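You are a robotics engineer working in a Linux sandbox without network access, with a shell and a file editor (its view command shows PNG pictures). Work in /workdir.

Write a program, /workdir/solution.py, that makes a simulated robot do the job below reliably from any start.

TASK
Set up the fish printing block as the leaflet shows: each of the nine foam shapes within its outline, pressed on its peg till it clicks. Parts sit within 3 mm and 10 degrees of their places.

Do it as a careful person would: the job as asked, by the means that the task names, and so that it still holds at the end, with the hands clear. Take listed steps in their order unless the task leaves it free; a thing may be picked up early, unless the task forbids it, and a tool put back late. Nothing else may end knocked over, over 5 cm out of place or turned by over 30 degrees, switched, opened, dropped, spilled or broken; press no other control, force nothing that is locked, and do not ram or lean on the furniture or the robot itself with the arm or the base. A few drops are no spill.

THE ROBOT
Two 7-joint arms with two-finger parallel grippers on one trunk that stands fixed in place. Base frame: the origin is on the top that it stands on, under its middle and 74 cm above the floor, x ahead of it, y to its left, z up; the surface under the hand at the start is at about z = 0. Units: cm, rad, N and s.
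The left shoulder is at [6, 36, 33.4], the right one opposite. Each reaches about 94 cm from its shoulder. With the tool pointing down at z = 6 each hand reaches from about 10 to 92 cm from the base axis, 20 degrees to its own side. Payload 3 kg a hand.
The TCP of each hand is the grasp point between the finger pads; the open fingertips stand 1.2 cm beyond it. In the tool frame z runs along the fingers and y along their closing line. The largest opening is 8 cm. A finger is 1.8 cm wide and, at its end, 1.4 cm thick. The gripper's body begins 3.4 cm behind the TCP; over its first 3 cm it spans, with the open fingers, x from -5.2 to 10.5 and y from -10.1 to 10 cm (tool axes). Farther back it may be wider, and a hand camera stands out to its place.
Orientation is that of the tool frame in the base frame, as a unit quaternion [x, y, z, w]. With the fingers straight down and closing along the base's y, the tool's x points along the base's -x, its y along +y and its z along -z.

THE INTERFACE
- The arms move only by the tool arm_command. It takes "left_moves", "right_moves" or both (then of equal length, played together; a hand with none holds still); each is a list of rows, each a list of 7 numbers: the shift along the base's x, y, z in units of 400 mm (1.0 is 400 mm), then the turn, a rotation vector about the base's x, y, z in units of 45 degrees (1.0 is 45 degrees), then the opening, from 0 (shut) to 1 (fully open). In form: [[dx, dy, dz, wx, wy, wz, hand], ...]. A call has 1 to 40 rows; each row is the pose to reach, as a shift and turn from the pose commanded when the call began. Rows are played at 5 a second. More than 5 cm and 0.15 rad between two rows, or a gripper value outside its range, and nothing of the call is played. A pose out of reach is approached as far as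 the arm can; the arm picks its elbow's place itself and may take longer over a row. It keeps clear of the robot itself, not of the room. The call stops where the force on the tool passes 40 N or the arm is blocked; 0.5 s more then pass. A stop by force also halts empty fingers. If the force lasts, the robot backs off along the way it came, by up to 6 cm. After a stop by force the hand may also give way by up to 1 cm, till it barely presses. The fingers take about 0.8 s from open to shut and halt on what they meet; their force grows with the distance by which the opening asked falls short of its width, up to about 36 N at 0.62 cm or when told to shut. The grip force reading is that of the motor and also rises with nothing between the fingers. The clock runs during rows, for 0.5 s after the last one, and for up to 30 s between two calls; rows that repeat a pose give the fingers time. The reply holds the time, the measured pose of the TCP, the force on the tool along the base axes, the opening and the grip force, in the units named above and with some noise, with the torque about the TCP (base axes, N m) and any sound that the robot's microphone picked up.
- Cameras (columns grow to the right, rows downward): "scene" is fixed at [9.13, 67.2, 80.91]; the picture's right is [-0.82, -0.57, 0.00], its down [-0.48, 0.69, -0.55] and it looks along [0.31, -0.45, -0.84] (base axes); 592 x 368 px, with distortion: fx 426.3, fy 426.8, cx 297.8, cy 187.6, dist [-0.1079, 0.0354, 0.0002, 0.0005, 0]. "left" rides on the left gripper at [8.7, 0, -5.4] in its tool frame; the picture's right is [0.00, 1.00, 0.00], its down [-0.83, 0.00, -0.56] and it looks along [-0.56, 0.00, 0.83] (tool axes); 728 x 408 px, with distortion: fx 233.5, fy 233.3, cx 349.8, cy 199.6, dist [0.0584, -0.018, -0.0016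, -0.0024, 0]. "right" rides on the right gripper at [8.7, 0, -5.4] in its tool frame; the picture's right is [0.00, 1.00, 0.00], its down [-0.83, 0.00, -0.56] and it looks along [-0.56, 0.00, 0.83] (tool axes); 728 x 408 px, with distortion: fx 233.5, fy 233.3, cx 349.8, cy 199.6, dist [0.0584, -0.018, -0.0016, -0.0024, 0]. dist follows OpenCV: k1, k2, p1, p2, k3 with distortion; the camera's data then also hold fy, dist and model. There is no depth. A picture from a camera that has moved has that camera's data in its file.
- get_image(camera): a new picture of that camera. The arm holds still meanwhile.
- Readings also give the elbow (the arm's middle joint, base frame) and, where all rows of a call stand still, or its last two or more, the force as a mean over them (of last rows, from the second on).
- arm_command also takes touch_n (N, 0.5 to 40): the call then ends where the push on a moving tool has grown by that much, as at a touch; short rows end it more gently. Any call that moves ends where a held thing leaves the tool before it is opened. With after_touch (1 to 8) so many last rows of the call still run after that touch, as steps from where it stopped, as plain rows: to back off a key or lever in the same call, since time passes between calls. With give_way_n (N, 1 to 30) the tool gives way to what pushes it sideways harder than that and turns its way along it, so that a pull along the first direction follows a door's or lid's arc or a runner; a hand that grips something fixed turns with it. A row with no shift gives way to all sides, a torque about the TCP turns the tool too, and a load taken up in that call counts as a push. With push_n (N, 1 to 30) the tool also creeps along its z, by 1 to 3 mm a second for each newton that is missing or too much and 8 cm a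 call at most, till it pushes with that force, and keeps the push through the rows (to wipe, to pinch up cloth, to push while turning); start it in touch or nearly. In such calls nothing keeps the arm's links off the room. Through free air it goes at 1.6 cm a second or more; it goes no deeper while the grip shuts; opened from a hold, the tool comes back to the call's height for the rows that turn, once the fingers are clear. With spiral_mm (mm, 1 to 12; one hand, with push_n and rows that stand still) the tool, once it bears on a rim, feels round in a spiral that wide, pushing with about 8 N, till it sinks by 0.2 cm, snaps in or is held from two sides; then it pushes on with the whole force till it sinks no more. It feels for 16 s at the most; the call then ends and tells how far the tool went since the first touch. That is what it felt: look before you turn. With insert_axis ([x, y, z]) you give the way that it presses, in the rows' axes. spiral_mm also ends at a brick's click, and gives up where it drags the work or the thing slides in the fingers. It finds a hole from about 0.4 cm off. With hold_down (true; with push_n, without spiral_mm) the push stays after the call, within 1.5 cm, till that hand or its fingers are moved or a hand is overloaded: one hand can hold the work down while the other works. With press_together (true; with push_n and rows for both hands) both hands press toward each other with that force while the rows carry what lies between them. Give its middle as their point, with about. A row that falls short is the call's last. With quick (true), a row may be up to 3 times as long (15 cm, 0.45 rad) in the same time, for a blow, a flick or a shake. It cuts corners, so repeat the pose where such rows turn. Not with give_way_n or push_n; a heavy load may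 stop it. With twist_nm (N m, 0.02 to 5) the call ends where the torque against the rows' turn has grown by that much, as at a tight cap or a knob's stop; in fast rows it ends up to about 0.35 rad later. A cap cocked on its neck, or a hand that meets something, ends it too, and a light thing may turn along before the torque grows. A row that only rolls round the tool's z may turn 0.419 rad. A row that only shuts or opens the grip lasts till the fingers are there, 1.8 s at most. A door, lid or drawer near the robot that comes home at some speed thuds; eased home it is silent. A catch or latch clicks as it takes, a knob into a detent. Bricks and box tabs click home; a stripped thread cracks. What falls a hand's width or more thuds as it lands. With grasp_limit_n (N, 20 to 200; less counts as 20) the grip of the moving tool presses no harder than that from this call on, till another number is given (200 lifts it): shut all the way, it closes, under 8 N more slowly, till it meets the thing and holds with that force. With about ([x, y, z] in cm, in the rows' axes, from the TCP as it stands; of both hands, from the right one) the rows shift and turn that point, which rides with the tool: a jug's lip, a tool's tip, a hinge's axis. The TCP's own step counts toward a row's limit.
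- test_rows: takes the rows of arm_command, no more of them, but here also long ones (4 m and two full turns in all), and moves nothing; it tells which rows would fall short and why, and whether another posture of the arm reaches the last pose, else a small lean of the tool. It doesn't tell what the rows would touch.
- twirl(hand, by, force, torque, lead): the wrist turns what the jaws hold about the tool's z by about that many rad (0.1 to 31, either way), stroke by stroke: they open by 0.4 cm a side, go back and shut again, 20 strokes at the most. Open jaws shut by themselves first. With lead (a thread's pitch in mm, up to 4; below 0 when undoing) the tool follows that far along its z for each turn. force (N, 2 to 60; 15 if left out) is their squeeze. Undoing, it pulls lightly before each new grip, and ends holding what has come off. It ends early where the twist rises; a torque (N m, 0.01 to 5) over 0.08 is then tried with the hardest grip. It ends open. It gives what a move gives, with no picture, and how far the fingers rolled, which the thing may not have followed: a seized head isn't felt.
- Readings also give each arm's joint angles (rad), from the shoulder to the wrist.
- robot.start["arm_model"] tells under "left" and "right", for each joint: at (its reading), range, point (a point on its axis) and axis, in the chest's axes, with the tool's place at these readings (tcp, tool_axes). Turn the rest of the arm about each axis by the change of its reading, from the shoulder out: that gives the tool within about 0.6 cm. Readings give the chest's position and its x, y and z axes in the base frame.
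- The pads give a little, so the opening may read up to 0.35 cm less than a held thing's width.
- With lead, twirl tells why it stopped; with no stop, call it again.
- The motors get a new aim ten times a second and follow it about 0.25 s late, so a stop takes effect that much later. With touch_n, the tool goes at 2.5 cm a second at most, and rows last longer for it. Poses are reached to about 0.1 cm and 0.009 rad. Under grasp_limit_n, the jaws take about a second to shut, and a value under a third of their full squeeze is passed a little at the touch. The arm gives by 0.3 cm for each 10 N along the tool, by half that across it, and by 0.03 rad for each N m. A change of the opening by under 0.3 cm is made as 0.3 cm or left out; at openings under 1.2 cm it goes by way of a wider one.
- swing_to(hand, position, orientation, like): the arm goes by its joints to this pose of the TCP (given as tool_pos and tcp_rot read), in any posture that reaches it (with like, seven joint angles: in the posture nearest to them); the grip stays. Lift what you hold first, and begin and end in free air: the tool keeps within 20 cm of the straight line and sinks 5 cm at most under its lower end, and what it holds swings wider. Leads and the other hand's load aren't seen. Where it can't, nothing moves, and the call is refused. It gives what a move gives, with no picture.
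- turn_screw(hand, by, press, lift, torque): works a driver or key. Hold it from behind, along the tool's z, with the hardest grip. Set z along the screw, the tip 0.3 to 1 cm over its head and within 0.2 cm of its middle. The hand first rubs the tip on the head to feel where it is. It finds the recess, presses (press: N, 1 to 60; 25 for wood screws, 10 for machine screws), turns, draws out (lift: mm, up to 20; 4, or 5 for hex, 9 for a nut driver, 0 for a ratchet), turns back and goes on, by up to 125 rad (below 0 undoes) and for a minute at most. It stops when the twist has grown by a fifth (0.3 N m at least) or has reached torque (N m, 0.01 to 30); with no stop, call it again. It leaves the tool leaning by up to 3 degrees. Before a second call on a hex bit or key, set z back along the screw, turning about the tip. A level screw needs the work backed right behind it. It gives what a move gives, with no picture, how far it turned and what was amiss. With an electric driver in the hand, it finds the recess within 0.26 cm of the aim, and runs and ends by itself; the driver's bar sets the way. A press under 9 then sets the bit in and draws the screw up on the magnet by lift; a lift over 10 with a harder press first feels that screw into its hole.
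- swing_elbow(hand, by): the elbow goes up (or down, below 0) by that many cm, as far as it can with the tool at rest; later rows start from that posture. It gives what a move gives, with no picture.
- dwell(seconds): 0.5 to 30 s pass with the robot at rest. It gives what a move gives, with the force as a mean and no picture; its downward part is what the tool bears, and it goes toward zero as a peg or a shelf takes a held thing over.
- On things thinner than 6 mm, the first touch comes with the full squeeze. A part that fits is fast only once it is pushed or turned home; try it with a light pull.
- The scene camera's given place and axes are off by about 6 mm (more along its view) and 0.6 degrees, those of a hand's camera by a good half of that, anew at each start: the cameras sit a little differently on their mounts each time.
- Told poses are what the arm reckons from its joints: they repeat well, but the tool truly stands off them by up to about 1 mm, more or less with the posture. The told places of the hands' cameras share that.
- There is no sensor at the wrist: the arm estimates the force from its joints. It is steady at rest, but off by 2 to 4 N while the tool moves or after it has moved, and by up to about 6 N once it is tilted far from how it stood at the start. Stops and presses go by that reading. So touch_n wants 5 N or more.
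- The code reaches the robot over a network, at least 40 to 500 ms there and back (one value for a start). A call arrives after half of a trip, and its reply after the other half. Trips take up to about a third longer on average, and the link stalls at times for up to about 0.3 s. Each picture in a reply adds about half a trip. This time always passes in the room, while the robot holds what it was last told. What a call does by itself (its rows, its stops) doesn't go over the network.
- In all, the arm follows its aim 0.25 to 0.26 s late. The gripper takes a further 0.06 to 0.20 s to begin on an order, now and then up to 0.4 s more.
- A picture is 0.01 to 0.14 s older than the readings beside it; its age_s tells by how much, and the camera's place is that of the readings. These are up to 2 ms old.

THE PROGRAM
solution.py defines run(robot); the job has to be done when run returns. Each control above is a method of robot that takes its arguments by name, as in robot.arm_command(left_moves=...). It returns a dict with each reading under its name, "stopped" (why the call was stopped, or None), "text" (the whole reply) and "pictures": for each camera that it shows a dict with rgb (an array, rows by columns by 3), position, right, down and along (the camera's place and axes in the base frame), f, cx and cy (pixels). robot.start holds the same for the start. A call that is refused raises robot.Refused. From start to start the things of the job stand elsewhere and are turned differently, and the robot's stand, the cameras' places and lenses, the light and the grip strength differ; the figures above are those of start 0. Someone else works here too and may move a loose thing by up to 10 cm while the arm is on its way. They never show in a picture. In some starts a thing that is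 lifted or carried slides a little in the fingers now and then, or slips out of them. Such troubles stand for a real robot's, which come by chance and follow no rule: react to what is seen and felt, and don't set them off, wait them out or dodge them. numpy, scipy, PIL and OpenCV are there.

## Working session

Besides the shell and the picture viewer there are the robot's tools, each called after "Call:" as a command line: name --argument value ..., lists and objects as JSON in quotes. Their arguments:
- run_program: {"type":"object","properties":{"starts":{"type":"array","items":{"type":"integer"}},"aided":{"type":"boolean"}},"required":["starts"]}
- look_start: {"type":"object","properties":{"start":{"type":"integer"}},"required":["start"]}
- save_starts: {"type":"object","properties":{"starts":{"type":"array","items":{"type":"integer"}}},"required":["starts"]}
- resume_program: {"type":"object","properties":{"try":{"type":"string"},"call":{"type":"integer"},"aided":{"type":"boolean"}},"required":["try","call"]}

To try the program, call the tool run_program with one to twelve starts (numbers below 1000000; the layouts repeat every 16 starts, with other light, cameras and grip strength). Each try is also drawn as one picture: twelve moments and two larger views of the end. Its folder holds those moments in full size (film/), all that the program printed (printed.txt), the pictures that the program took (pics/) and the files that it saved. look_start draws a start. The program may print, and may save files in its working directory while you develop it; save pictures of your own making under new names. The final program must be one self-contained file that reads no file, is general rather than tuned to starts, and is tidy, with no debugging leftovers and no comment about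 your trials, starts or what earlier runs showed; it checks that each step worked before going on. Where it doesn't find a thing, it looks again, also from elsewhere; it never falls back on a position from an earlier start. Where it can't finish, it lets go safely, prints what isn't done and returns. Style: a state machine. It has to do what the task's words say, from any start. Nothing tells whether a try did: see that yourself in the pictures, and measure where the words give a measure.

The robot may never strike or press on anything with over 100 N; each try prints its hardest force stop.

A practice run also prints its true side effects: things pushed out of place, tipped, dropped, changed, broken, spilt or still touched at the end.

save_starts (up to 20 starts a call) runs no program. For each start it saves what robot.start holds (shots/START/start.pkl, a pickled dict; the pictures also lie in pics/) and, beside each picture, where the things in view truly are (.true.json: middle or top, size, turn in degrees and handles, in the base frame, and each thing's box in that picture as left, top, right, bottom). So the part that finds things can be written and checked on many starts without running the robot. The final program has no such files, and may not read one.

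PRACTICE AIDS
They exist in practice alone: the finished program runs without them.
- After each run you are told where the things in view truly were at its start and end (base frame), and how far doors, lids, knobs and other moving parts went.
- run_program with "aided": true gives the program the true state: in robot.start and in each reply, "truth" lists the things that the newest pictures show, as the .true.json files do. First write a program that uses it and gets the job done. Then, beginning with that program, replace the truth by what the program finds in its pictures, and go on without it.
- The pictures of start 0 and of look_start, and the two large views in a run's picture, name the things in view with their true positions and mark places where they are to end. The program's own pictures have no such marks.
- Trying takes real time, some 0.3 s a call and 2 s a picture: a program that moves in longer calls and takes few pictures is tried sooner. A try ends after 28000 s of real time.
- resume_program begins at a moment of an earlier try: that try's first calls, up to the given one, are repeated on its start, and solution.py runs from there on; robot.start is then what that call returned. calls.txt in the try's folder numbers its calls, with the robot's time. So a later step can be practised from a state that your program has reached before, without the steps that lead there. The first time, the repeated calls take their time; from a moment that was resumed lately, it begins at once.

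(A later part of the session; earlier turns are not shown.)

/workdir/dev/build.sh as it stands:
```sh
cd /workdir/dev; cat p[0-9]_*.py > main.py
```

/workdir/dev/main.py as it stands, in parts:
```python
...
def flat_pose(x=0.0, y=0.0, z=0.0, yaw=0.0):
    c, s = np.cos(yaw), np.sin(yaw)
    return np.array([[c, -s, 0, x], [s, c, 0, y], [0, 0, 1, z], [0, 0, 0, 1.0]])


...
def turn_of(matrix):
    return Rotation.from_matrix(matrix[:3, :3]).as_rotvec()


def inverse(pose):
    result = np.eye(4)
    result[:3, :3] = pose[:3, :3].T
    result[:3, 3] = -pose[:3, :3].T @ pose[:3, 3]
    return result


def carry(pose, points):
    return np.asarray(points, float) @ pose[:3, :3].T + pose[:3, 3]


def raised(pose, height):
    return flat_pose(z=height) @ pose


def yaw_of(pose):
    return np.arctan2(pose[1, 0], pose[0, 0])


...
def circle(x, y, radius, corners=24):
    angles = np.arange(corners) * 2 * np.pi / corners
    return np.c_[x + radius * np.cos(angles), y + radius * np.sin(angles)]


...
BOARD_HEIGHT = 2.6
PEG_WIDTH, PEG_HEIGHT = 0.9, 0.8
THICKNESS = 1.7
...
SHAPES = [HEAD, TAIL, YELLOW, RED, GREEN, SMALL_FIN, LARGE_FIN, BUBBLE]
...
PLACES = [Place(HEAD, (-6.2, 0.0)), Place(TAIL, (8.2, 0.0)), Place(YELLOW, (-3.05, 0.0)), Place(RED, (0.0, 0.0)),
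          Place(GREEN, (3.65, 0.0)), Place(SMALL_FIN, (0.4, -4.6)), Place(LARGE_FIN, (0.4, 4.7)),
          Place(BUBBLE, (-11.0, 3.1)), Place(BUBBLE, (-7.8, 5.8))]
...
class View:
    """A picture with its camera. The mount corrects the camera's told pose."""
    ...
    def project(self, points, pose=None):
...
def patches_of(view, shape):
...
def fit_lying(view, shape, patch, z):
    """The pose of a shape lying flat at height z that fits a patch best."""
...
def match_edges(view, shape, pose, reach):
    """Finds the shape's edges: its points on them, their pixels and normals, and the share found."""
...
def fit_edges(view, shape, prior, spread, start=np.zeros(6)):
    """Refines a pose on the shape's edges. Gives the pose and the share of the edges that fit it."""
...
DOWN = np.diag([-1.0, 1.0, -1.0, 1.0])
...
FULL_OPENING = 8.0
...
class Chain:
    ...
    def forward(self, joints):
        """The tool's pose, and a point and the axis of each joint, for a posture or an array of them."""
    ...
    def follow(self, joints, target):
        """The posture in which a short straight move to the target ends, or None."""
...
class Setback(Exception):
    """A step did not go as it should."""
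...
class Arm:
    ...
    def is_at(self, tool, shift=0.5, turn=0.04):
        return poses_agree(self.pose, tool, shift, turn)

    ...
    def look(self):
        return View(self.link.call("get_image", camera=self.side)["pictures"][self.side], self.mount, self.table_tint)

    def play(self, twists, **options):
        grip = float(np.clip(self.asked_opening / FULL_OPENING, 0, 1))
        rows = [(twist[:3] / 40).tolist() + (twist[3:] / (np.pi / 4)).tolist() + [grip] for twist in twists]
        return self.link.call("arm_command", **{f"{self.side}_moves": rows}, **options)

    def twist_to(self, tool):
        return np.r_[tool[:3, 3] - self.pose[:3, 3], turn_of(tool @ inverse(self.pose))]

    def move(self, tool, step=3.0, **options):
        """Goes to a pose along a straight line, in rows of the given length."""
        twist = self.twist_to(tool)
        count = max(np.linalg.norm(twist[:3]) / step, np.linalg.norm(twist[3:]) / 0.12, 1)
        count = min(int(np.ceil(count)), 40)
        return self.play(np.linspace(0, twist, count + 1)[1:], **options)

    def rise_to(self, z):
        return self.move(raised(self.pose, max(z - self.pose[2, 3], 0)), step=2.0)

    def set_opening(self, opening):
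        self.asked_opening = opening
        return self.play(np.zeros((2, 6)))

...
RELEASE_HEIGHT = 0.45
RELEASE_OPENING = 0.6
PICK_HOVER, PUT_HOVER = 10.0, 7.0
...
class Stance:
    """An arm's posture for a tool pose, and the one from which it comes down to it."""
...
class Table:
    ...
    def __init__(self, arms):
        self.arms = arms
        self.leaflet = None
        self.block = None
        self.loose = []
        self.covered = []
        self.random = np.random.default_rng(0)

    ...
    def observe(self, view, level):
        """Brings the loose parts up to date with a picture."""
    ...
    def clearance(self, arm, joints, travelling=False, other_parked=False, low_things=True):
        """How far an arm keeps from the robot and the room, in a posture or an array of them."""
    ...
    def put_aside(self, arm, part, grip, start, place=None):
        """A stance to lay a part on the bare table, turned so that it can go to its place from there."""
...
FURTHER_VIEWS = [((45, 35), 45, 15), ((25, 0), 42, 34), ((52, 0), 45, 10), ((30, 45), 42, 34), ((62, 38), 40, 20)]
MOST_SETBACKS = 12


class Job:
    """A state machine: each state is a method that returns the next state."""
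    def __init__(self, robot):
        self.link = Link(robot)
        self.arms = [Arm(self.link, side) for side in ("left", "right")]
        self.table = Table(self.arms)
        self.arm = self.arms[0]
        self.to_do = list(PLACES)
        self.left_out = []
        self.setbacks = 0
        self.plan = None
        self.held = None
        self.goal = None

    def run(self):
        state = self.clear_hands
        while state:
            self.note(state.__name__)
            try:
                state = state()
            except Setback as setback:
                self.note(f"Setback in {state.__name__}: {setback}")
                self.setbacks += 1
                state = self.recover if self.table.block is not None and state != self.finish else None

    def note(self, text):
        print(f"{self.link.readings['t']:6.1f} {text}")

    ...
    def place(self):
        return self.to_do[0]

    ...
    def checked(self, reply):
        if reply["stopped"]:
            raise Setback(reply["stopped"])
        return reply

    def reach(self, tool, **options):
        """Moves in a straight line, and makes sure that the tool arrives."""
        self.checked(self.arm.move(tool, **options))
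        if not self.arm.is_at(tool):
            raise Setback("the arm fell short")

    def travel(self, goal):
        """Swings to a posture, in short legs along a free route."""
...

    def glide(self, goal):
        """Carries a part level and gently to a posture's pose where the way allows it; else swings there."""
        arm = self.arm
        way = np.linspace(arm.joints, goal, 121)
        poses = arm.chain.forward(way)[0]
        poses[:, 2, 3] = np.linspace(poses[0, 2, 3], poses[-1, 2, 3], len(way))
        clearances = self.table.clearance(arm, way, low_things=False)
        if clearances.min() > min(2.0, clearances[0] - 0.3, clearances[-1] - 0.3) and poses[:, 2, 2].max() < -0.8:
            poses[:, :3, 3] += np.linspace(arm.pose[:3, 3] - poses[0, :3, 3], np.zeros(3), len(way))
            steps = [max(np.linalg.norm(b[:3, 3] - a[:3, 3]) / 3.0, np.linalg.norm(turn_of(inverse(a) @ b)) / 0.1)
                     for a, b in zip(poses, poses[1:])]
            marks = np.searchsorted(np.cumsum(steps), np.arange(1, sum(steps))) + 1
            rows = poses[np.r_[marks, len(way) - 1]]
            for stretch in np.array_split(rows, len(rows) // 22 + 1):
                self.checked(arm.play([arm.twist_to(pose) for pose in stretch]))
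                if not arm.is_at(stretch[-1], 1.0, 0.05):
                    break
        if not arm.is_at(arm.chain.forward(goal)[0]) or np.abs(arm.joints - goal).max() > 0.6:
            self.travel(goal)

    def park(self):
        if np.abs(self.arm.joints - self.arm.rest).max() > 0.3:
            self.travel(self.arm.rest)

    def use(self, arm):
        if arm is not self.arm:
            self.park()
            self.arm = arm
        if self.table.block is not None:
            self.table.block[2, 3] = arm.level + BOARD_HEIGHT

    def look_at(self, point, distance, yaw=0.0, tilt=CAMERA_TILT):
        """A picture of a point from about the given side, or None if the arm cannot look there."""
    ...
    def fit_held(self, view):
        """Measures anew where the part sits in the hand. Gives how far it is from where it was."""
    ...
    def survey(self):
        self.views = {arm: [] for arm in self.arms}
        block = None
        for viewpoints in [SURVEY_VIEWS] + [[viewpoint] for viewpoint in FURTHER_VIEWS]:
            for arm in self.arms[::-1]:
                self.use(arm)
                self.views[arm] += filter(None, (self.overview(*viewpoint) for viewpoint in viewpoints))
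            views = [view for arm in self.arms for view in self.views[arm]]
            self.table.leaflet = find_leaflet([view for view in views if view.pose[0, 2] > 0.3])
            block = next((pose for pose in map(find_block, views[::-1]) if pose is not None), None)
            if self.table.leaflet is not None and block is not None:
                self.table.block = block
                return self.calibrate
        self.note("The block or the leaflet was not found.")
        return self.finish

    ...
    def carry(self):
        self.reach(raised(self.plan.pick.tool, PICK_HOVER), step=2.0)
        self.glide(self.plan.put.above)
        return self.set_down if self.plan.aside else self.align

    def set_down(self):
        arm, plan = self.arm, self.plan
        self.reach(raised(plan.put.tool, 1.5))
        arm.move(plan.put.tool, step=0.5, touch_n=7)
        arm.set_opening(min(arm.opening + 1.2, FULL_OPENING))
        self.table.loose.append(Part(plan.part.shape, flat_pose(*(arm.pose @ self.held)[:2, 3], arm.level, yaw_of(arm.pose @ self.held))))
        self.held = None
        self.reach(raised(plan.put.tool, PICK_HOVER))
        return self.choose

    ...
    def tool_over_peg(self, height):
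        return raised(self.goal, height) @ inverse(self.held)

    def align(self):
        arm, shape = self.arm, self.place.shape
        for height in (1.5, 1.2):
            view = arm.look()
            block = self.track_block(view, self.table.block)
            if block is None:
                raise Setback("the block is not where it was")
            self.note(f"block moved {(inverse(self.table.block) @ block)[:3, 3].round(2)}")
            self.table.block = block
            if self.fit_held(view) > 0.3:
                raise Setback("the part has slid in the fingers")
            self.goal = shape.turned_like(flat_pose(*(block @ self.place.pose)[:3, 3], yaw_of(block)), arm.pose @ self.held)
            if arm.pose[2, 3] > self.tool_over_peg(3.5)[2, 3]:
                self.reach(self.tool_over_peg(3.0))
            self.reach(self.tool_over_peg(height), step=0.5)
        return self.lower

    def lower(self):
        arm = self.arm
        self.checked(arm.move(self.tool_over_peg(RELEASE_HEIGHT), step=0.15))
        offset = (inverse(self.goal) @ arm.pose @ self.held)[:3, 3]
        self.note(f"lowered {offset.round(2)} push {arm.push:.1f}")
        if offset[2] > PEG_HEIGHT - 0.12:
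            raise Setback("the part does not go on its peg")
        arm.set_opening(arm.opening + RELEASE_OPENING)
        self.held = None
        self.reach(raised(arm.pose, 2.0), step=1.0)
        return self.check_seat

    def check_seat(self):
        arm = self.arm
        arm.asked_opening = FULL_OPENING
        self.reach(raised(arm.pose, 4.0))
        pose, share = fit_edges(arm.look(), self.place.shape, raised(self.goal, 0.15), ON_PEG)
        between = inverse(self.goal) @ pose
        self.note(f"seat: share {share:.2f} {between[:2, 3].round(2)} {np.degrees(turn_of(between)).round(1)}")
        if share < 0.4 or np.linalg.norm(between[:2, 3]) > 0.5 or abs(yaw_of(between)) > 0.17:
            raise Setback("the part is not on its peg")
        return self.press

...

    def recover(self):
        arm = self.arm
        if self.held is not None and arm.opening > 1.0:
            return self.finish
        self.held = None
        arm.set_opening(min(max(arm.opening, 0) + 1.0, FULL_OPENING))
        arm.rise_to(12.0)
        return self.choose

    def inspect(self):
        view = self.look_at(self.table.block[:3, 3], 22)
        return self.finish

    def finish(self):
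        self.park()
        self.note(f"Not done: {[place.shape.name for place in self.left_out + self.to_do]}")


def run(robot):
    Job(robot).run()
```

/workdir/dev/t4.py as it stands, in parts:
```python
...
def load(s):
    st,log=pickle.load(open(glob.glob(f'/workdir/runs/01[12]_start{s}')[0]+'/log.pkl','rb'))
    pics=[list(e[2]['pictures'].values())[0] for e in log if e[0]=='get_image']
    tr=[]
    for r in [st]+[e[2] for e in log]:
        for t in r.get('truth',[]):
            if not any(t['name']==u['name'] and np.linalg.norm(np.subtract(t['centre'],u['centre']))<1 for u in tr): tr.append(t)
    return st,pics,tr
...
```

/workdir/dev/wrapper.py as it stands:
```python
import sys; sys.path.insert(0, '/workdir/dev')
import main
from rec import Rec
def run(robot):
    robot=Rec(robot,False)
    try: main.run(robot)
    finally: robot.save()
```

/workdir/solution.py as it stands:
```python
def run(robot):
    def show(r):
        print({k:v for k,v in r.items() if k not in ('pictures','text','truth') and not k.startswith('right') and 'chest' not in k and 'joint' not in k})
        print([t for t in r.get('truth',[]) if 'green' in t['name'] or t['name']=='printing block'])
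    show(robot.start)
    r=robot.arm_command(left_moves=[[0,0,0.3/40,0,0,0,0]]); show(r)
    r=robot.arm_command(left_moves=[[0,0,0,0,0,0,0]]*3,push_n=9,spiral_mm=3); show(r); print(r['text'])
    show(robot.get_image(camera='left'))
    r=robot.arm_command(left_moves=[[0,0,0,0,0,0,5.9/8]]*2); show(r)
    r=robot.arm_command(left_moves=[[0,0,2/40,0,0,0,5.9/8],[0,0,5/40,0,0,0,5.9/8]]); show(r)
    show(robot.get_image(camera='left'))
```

Call:
resume_program --try "013_start2" --call 189 --aided true

```text
start 2: the program ran to its end; ended at 288 s after 6 calls; force stops 0; side effects: none; picture: runs/014_start2/film.png
truly, at the start (base frame, cm): printing block middle [38.1, 1.3, 1.7], turned -86.0 degrees; fish head middle [13.6, -13.1, 0.9], turned 134.0 degrees; yellow stripe middle [43.6, 26.0, 0.9], turned 52.0 degrees; red stripe middle [30.1, -19.9, 0.9], turned -128.0 degrees; green stripe middle [18.2, 0.5, 0.9], turned -174.0 degrees; fish tail middle [26.0, 31.8, 0.9], turned -116.0 degrees; large fin middle [45.5, -25.3, 0.9], turned -11.0 degrees; small fin middle [51.0, 35.2, 0.9], turned -49.0 degrees; bubble middle [24.5, -0.7, 0.9], turned -102.0 degrees; bubble middle [30.0, -26.5, 0.9], turned 25.0 degrees; printing block leaflet middle [66.6, 5.8, 13.3], turned -94.0 degrees
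truly, at the end (base frame, cm): printing block middle [38.2, 1.3, 1.7], turned -86.0 degrees; fish head middle [37.7, 7.9, 3.5], turned -86.0 degrees; yellow stripe middle [37.9, 4.4, 3.6], turned -86.0 degrees; red stripe middle [38.2, 1.3, 3.5], turned -86.0 degrees; green stripe middle [38.2, -0.6, 4.8], turned -86.0 degrees; fish tail middle [38.7, -6.9, 3.5], turned -87.0 degrees; large fin middle [45.5, -25.3, 0.9], turned -11.0 degrees; small fin middle [51.0, 35.2, 0.9], turned -49.0 degrees; bubble middle [24.5, -0.7, 0.9], turned -102.0 degrees; bubble middle [30.0, -26.5, 0.9], turned 25.0 degrees; printing block leaflet middle [66.6, 5.8, 13.3], turned -94.0 degrees
_mean force: [0.48, 0.01, 6.62]
left_ft_torque: [0.12, -0.01, -0.15]
left_opening: 4.37
left_grip_force: 32.1
left_joint angles: [0.958, 0.433, -0.087, 2.4, 0.143, 0.307, -0.749]
left_elbow: [18.49, 19.5, 58.6]
right_tool_pos: [39.02, -51.0, 49.98]
right_tcp_rot: [-0.001, 1.0, 0.0, -0.001]
right_ft_force: [-0.5, -2.3, 0.3]
right_mean force: [-0.49, -2.29, 0.38]
right_ft_torque: [0.18, -0.22, -0.06]
right_opening: 7.99
right_grip_force: 0.1
right_joint angles: [-0.429, -0.606, 0.003, 2.22, 0.002, 1.531, -0.429]
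right_elbow: [-4.19, -31.3, 64.09]
left joints allow a turn about the tool's z of: [3.84, -3.491]
the left tool went since the first touch: [-0.05, 0.19, -1.18]
chest position: [0.0, -0.0, 33.41]
chest axes: [[1.0, 0.0, 0.0001], [0.0, 1.0, 0.0], [-0.0001, 0.0, 1.0]]
{'stopped': None, 'taken': ''}
[{'name': 'printing block', 'centre': [38.2, 1.3, 1.7], 'size': [27.0, 17.0, 3.4], 'yaw': -86.0, 'tilt': 0, 'foot_top_z': [0.0, 3.4]}, {'name': 'green stripe', 'centre': [38.4, -1.0, 5.1], 'size': [3.9, 5.4, 1.7], 'yaw': -86.0, 'tilt': 70, 'foot_top_z': [3.0, 7.3]}]
{'stopped': None, 't': 287.3, 'left_tool_pos': [38.38, -0.94, 3.93], 'left_tcp_rot': [0.678, 0.735, -0.003, 0.001], 'left_ft_force': [0.4, -1.7, -0.1], 'left_mean force': [0.38, -1.52, 0.13], 'left_ft_torque': [0.19, 0.13, -0.23], 'left_opening': 5.85, 'left_grip_force': 0.1, 'left_elbow': [18.51, 19.41, 58.59]}
[{'name': 'printing block', 'centre': [38.2, 1.3, 1.7], 'size': [27.0, 17.0, 3.4], 'yaw': -86.0, 'tilt': 0, 'foot_top_z': [0.0, 3.4]}, {'name': 'green stripe', 'centre': [38.2, -0.6, 4.8], 'size': [3.9, 5.4, 1.7], 'yaw': -86.0, 'tilt': 41, 'foot_top_z': [2.9, 6.7]}]
{'stopped': None, 't': 288.3, 'left_tool_pos': [38.32, -0.85, 8.66], 'left_tcp_rot': [0.685, 0.728, -0.002, 0.001], 'left_ft_force': [1.1, -0.8, -1.2], 'left_ft_torque': [0.07, 0.14, -0.16], 'left_opening': 5.85, 'left_grip_force': 0.0, 'left_elbow': [16.41, 22.32, 61.2]}
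[{'name': 'printing block', 'centre': [38.2, 1.3, 1.7], 'size': [27.0, 17.0, 3.4], 'yaw': -86.0, 'tilt': 0, 'foot_top_z': [0.0, 3.4]}, {'name': 'green stripe', 'centre': [38.2, -0.6, 4.8], 'size': [3.9, 5.4, 1.7], 'yaw': -86.0, 'tilt': 41, 'foot_top_z': [2.9, 6.7]}]
{'stopped': None, 'taken': ''}
[{'name': 'printing block', 'centre': [38.2, 1.3, 1.7], 'size': [27.0, 17.0, 3.4], 'yaw': -86.0, 'tilt': 0, 'foot_top_z': [0.0, 3.4]}, {'name': 'green stripe', 'centre': [38.2, -0.6, 4.8], 'size': [3.9, 5.4, 1.7], 'yaw': -86.0, 'tilt': 41, 'foot_top_z': [2.9, 6.7]}]
```

```bash
cd /workdir; cp dev/wrapper.py solution.py; cat > dev/replay.py <<'E'
import sys,pickle,glob,numpy as np,cv2
sys.path.insert(0,'/workdir/dev')
class End(BaseException): pass
class Replay:
    class Refused(Exception): pass
    def __init__(s,run):
        s.dir=glob.glob(f'/workdir/runs/{run}')[0]
        s.start,s.log=pickle.load(open(s.dir+'/log.pkl','rb')); s.i=0
    def __getattr__(s,name):
        def f(**kw):
            if s.i>=len(s.log): raise End()
            n,k,r=s.log[s.i]
            if n!=name: print('diverged at',s.i,n,name); raise End()
            s.i+=1
            if isinstance(r,str): raise s.Refused(r)
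            return r
        return f
def crop(view,c,half,S=None,size=(480,360)):
    S=size[0]/2/half
    M=np.array([[-S,0,size[0]/2+S*c[0]],[0,-S,size[1]/2+S*c[1]]])
    im=np.uint8(np.clip(view.rgb[:,:,::-1]*min(2,110/view.rgb.mean()),0,255))
    return cv2.warpAffine(im,M,size,flags=cv2.INTER_CUBIC),lambda p:(np.asarray(p)@M[:,:2].T+M[:,2])
def dots(im,pts,col,r=1):
    for p in pts: cv2.circle(im,(int(round(p[0]*16)),int(round(p[1]*16))),r*16,col,-1,cv2.LINE_AA,4)
def sheet(ims,n=3,path='/workdir/pics/a.png'):
    ims=list(ims); n=min(n,len(ims))
    while len(ims)%n: ims.append(ims[0]*0)
    cv2.imwrite(path,np.vstack([np.hstack(ims[k:k+n]) for k in range(0,len(ims),n)]))
E
cat > dev/t10.py <<'E'
from replay import *
import main as m
data=[]
for run in ('013_start2','013_start3'):
    R=Replay(run); J=m.Job(R); J.note=lambda t:None
    orig=J.fit_held
    def fh(view,J=J,R=R,orig=orig):
        before=J.held.copy(); r=orig(view)
        data.append(dict(run=run,i=R.i-1,pic=R.log[R.i-1][2]['pictures'][J.arm.side],mount=J.arm.mount,tint=J.arm.table_tint,tool=J.arm.pose,before=before,after=J.held.copy(),shape=J.place.shape.name,truth=R.log[R.i-1][2].get('truth')))
        return r
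    J.fit_held=fh
    try: J.run()
    except End: pass
pickle.dump(data,open('/workdir/dev/held.pkl','wb'))
print([(d['i'],d['shape']) for d in data])
E
cd dev; time python t10.py
cat > t11.py <<'E'
from replay import *
import main as m
data=pickle.load(open('/workdir/dev/held.pkl','rb'))
ims=[]
for k in map(int,sys.argv[1:]):
    d=data[k]; v=m.View(d['pic'],d['mount'],d['tint']); sh=next(s for s in m.SHAPES if s.name==d['shape'])
    pose=d['tool']@d['after']
    im,T=crop(v,v.project(m.carry(pose,[0,0,0.85])),85)
    local,px,n,c=m.match_edges(v,sh,pose,1.5)
    dots(im,T(px),(255,255,255)); dots(im,T(v.project(m.carry(pose,sh.corners))),(0,0,255),2)
    cv2.putText(im,f"{k} {d['i']} {len(px)}/{c}",(4,16),0,0.6,(0,255,255),2); ims.append(im)
sheet(ims)
E
python t11.py 14 15 16 6 7 8 29 30 31
```

```text
diverged at 64 arm_command swing_to
[(39, 'head'), (43, 'head'), (46, 'head'), (37, 'head'), (40, 'head'), (43, 'head'), (62, 'tail'), (65, 'tail'), (68, 'tail'), (88, 'yellow stripe'), (91, 'yellow stripe'), (94, 'yellow stripe'), (116, 'red stripe'), (119, 'red stripe'), (122, 'red stripe'), (142, 'green stripe'), (145, 'green stripe'), (148, 'green stripe'), (169, 'small fin'), (172, 'small fin'), (175, 'small fin')]
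real	0m11.265s
user	0m10.910s
sys	0m0.636s
Traceback (most recent call last):
  File "/workdir/dev/t11.py", line 6, in <module>
    d=data[k]; v=m.View(d['pic'],d['mount'],d['tint']); sh=next(s for s in m.SHAPES if s.name==d['shape'])
      ~~~~^^^
IndexError: list index out of range
```

View /workdir/pics/a.png

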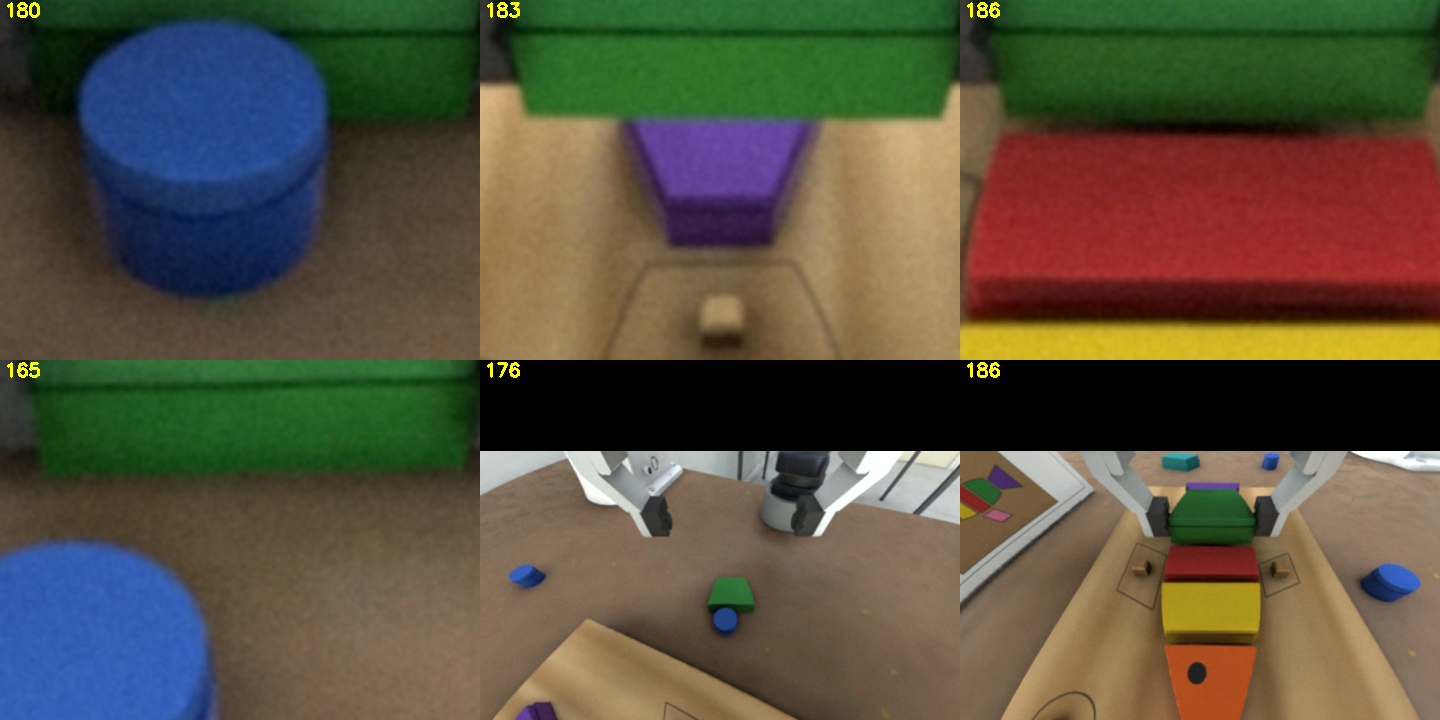

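```bash
cd /workdir/dev; cat > t12.py <<'E'
from replay import *
import main as m
R=Replay('013_start2'); J=m.Job(R); J.note=lambda t:None
try: J.run()
except End: pass
arm=J.arms[0]
def tool(i):
    r=R.log[i][2]; p=m.flat_pose(*r['left_tool_pos']); p[:3,:3]=m.Rotation.from_quat(r['left_tcp_rot']).as_matrix(); return p
V=lambda i:m.View(R.log[i][2]['pictures']['left'],arm.mount,arm.table_tint)
sh=m.GREEN
v=V(176); pose=m.fit_lying(v,sh,max(m.patches_of(v,sh),key=lambda p:p.area),arm.level); pose,s=m.fit_edges(v,sh,pose,m.LYING)
held=m.inverse(tool(179))@pose
ims=[]
for i in (180,183,186):
    v=V(i); pose,s=m.fit_edges(v,sh,tool(i-1)@held,m.IN_HAND); held=m.inverse(tool(i-1))@pose
    print(i,s,held[:3,3].round(2),np.degrees(m.yaw_of(m.DOWN@held)).round(1))
    im,T=crop(v,v.project(m.carry(pose,[0,0,0.85])),75,size=(640,480))
    local,px,n,c=m.match_edges(v,sh,pose,1.5)
    dots(im,T(px),(255,255,255),2); dots(im,T(v.project(m.carry(pose,sh.corners))),(0,0,255),2)
    ims.append(im)
sheet(ims,2)
E
python t12.py
```

```text
diverged at 64 arm_command swing_to
180 0.6326530612244898 [-1.33  0.    1.69] 0.1
183 0.7959183673469388 [-1.41 -0.08  1.69] -0.9
186 0.5612244897959183 [-1.27 -0.07  1.69] 0.8
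```

View /workdir/pics/a.png

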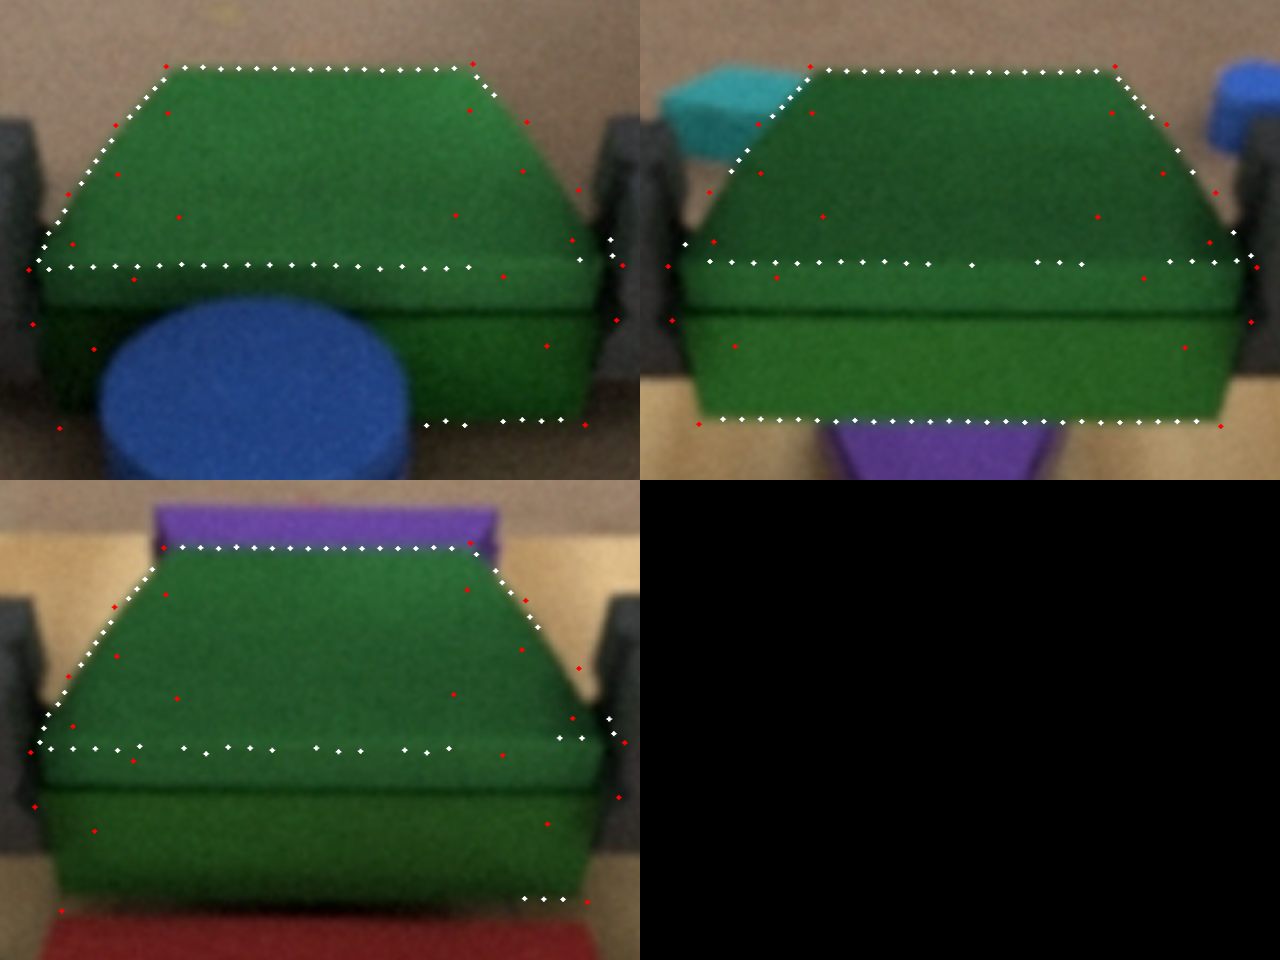

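```bash
cd /workdir; df -h . | tail -1; du -sh runs; ls runs/013_start3/pics | head -12; ls -la runs/013_start3/log.pkl; du -sh runs/013_start3/pics; cat runs/013_start3/pics/$(ls runs/013_start3/pics | grep json | sed -n 8p); cat dev/t8.py; cat dev/t4.py
```

```text
/dev/vda        252G  2.0G   80G   3% /
599M	runs
000_left.json
000_left.png
000_right.json
000_right.png
000_scene.json
000_scene.png
006_right.json
006_right.png
008_right.json
008_right.png
013_left.json
013_left.png
-rw-r--r-- 1 agent agent 39565746 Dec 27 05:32 runs/013_start3/log.pkl
15M	runs/013_start3/pics
{"position": [36.66, -0.41, 23.6], "right": [0.0026, 1.0, -0.0008], "down": [1.0, -0.0026, 0.0023], "along": [0.0023, -0.0008, -1.0], "f": 233.5, "cx": 349.8, "cy": 199.6, "fy": 233.3, "dist": [0.0584, -0.018, -0.0016, -0.0024, 0], "model": "radial", "age_s": 0.036}from t4 import *
class R: pass
def world(s):
    st,pics,tr=load(s); r=R(); r.start=st; link=Link(r); arms=[Arm(link,h) for h in ('left','right')]; T=Table(arms)
    for a in arms:
        link.readings[a.side+'_joint angles']=a.rest; link.readings[a.side+'_tool_pos']=a.chain.forward(a.rest)[0][:3,3]
    L=[t for t in tr if 'leaflet' in t['name']][0]; T.leaflet=flat_pose(*L['centre'][:2],0,np.radians(L['yaw']+90))@flat_pose(-19.3/2)
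    B=[t for t in tr if t['name']=='printing block'][0]; T.block=flat_pose(*B['centre'][:2],2.6,np.radians(B['yaw']))
    T.loose=[Part(NAMES[t['name']],shape_pose(t)) for t in tr if t['name'] in NAMES]
    return link,T
if __name__=='__main__':
  for s in range(16,32):
    link,T=world(s); t0=time.time(); print('---',s)
    for pl in PLACES:
        part=[p for p in T.loose if p.shape is pl.shape][0]
        t1=time.time(); c,p=T.direct_plan(part,pl,T.arms); t1=time.time()-t1
        if c>2.5:
            t2=time.time(); c2,p2=T.aside_plan(part,pl); t2=time.time()-t2
            print('  ',pl.shape.name,part.pose[:2,3].round(),'%.1f'%c,'%.1fs'%t1,(p.arm.side,p.pick.joints.round(1),p.put.joints.round(1),T.clearance(p.arm,p.pick.joints).round(1)) if p else '')
            print('          aside %.1f %.1fs'%(c2,t2),(p2.arm.side,np.degrees(tilt_of(p2.grip.tool@DOWN)).round(),p2.pick.joints.round(1),p2.put.tool[:2,3].round(),T.clearance(p2.arm,p2.pick.joints).round(1)) if p2 else '')
            p=p or p2
        if p:
            a=p.arm; out=[]
            for q in (p.pick.above,p.put.above,a.rest):
                t2=time.time(); r=T.route(a,q); out.append(None if r is None else len(r)); link.readings[a.side+'_joint angles']=q
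            if None in out: print('     ROUTE',pl.shape.name,out)
        T.loose.remove(part); T.covered.append(pl)
    print('   %.1fs'%(time.time()-t0))
import pickle,glob,sys,time
sys.path.insert(0,'/workdir/dev')
from exlib import *
NAMES={'fish head':HEAD,'fish tail':TAIL,'yellow stripe':YELLOW,'red stripe':RED,'green stripe':GREEN,'small fin':SMALL_FIN,'large fin':LARGE_FIN,'bubble':BUBBLE}
def load(s):
    st,log=pickle.load(open(glob.glob(f'/workdir/runs/01[12]_start{s}')[0]+'/log.pkl','rb'))
    pics=[list(e[2]['pictures'].values())[0] for e in log if e[0]=='get_image']
    tr=[]
    for r in [st]+[e[2] for e in log]:
        for t in r.get('truth',[]):
            if not any(t['name']==u['name'] and np.linalg.norm(np.subtract(t['centre'],u['centre']))<1 for u in tr): tr.append(t)
    return st,pics,tr
def shape_pose(t):
    sh=NAMES[t['name']]; mid=(sh.outline.max(0)+sh.outline.min(0))/2
    return flat_pose(*t['centre'][:2],0,np.radians(t['yaw']))@flat_pose(*-mid)
if __name__=='__main__':
  for s in range(16,32):
    st,pics,tr=load(s)
    vs=[View(p) for p in pics]
    L=[t for t in tr if 'leaflet' in t['name']][0]; LT=flat_pose(*L['centre'][:2],0,np.radians(L['yaw']+90))@flat_pose(-19.3/2)
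    t0=time.time(); sc,p=find_leaflet([vs[0],vs[2]]); dt=time.time()-t0
    B=[t for t in tr if t['name']=='printing block'][0]; BT=flat_pose(*B['centre'][:2],2.6,np.radians(B['yaw']))
    bs=[find_block(v) for v in vs]
    print(s,'leaf %.2f'%sc,tw(inverse(LT)@p)[[0,1,5]],'%.1fs'%dt,'block',[None if b is None else (round(np.linalg.norm((b-BT)[:2,3]),1),round(np.degrees(wrap(yaw_of(b)-yaw_of(BT),np.pi)))) for b in bs],'tint',[v.table_tint.round(2).tolist() for v in vs[::2]])
```

```bash
cd /workdir/dev; cat > rec.py <<'E'
import pickle, copy, numpy as np
class Rec:
    """Wraps the robot, records everything."""
    def __init__(s, robot, verbose=False):
        s.r = robot; s.start = robot.start; s.Refused = robot.Refused; s.log = []; s.verbose = verbose; s.job = None; s.snaps = {}; s.hook = None
    def snap(s, side):
        J = s.job
        if J is None: return None
        import main as m
        a = next(a for a in J.arms if a.side == side); T = J.table
        return copy.deepcopy(dict(state=getattr(J, 'state_name', ''), side=side, tool=a.pose, joints=a.joints, opening=a.opening, mount=a.mount, tint=a.table_tint, level=a.level, held=J.held, goal=J.goal,
            block=T.block, leaflet=T.leaflet, covered=[m.PLACES.index(p) for p in T.covered], place=m.PLACES.index(J.to_do[0]) if J.to_do else None,
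            loose=[(m.SHAPES.index(p.shape), p.pose, p.sure) for p in T.loose], t=J.link.readings['t']))
    def __getattr__(s, name):
        def f(**kw):
            if s.hook: s.hook(name, kw)
            try: r = getattr(s.r, name)(**kw)
            except s.Refused as e:
                print('   REFUSED', name, e); s.log.append((name, kw, str(e))); raise
            s.log.append((name, kw, r)); i = len(s.log) - 1
            if name == 'get_image':
                if kw['camera'] != 'scene': s.snaps[i] = s.snap(kw['camera'])
                print('   pic', i)
            elif name != 'test_rows':
                h = kw.get('hand') or ('left' if 'left_moves' in kw else 'right')
                extra = {k: (v[:70] if isinstance(v, str) else v) for k, v in r.items() if k not in s.start and 'allow' not in k and 'mean force' not in k}
                if s.verbose or extra: print('  ', i, name[:5], h[0], 't', r['t'], r[h + '_tool_pos'], 'F', r[h + '_ft_force'], 'op', r[h + '_opening'], r[h + '_grip_force'], extra or '')
            return r
        return f
    def save(s):
        pickle.dump((s.start, s.log), open('log.pkl', 'wb')); pickle.dump(s.snaps, open('snaps.pkl', 'wb'))
E
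cat > wrapper.py <<'E'
import sys; sys.path.insert(0, '/workdir/dev')
import main
from rec import Rec
def run(robot):
    robot=Rec(robot,False)
    try:
        robot.job=main.Job(robot); robot.job.run()
    finally: robot.save()
E
cp wrapper.py ../solution.py
python - <<'E'
import re
s=open('/workdir/dev/p5_job.py').read()
def rep(a,b):
    global s
    assert s.count(a)==1,(a,s.count(a))
    s=s.replace(a,b)
rep("""        self.plan = None
        self.held = None""","""        self.views = {arm: [] for arm in self.arms}
        self.plan = None
        self.held = None""")
rep("""        self.views = {arm: [] for arm in self.arms}
        block = None""","""        block = None""")
rep("""            self.note(state.__name__)
""","""            self.state_name = state.__name__
            self.note(state.__name__)
""")
a=s.index("    def glide(self, goal):"); b=s.index("    def park(self):")
s=s[:a]+'''    def glide(self, goal):
        """Carries a part low and level to under a posture's pose where the way allows it; else swings there."""
        arm = self.arm
        way = np.linspace(arm.joints, goal, 121)
        poses = arm.chain.forward(way)[0]
        height = max(arm.pose[2, 3], CARRY_HEIGHT + arm.level + arm.pose[2, 3] - self.lowest_of_held())
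        lowered = [arm.chain.follow(joints, raised(pose, height - pose[2, 3])) for joints, pose in zip(way[::6], poses[::6])]
        if poses[:, 2, 2].max() < -0.8 and all(joints is not None for joints in lowered):
            clearances = self.table.clearance(arm, np.array(lowered))
            if clearances.min() > min(2.0, clearances[0] - 0.3, clearances[-1] - 0.3):
                poses[:, :2, 3] += np.linspace(arm.pose[:2, 3] - poses[0, :2, 3], np.zeros(2), len(way))
                poses[:, 2, 3] = height
                self.checked(arm.rise_to(height))
                steps = [max(np.linalg.norm(b[:3, 3] - a[:3, 3]) / 3.0, np.linalg.norm(turn_of(inverse(a) @ b)) / 0.1)
                         for a, b in zip(poses, poses[1:])]
                marks = np.searchsorted(np.cumsum(steps), np.arange(1, sum(steps))) + 1
                rows = poses[np.r_[marks, len(way) - 1]]
                for stretch in np.array_split(rows, len(rows) // 22 + 1):
                    self.checked(arm.play([arm.twist_to(pose) for pose in stretch]))
                    if not arm.is_at(stretch[-1], 1.0, 0.05):
                        break
                if arm.is_at(poses[-1]) and np.abs(arm.joints - lowered[-1]).max() < 0.6:
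                    return
                self.note("glide fell short")
        self.note("no glide")
        self.checked(arm.rise_to(PICK_HOVER + 1.5))
        self.travel(goal)

    def lowest_of_held(self):
        return carry(self.arm.pose @ self.held, self.plan.part.shape.corners)[:, 2].min()

'''+s[b:]
rep("MOST_SETBACKS = 12\n","CARRY_HEIGHT = BOARD_HEIGHT + THICKNESS + 1.3\nNUDGES = [(0, 0), (0.15, 0), (-0.15, 0), (0, 0.15), (0, -0.15)]\nMOST_SETBACKS = 12\n")
rep("""        self.reach(raised(self.plan.pick.tool, PICK_HOVER), step=2.0)
        self.glide(self.plan.put.above)""","""        self.glide(self.plan.put.above)""")
rep("""            if arm.pose[2, 3] > self.tool_over_peg(3.5)[2, 3]:
                self.reach(self.tool_over_peg(3.0))
""","""            if height == 1.5:
                self.reach(self.tool_over_peg(3.0))
""")
a=s.index("    def lower(self):"); b=s.index("    def check_seat(self):")
s=s[:a]+'''    def lower(self):
        arm = self.arm
        for nudge in NUDGES:
            aside = flat_pose(*arm.pose[:2, :2] @ nudge)
            if any(nudge):
                self.reach(raised(arm.pose, 0.7), step=0.5)
                self.reach(aside @ self.tool_over_peg(1.2))
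            self.checked(arm.move(aside @ self.tool_over_peg(RELEASE_HEIGHT), step=0.15))
            offset = (inverse(self.goal) @ arm.pose @ self.held)[:3, 3]
            self.note(f"lowered {offset.round(2)} push {arm.push:.1f} nudge {nudge}")
            held = self.held
            if self.fit_held(arm.look()) > 0.3:
                raise Setback("the part has slid in the fingers")
            self.held = held
            if offset[2] < PEG_HEIGHT - 0.08:
                arm.set_opening(arm.opening + RELEASE_OPENING)
                self.held = None
                self.reach(raised(arm.pose, 2.0), step=1.0)
                return self.check_seat
        raise Setback("the part does not go on its peg")

'''+s[b:]
a=s.index("    def recover(self):"); b=s.index("    def inspect(self):")
s=s[:a]+'''    def recover(self):
        arm = self.arm
        if self.held is not None and arm.opening > 1.0:
            arm.rise_to(arm.pose[2, 3] + CARRY_HEIGHT - self.lowest_of_held())
            arm.look()
            self.plan.put = self.table.put_aside(arm, self.plan.part, self.plan.grip, Stance(arm.pose, arm.joints, None, 0))
            self.plan.aside = True
            if self.plan.put is None or self.setbacks > 2 * MOST_SETBACKS:
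                return None
            return self.carry
        if self.held is not None:
            arm.look()
        self.held = None
        arm.set_opening(min(max(arm.opening, 0) + 1.0, FULL_OPENING))
        arm.asked_opening = FULL_OPENING if arm.pose[2, 3] > 7 else arm.asked_opening
        arm.rise_to(14.0)
        self.table.observe(arm.look(), arm.level)
        return self.choose

'''+s[b:]
rep("""        self.reach(raised(plan.put.tool, 1.5))
        arm.move(plan.put.tool, step=0.5, touch_n=7)""","""        self.reach(raised(plan.put.tool, 3.0))
        arm.move(plan.put.tool, step=0.5, touch_n=7)""")
open('/workdir/dev/p5_job.py','w').write(s)
E
sh build.sh
```

```text
(no output)
```

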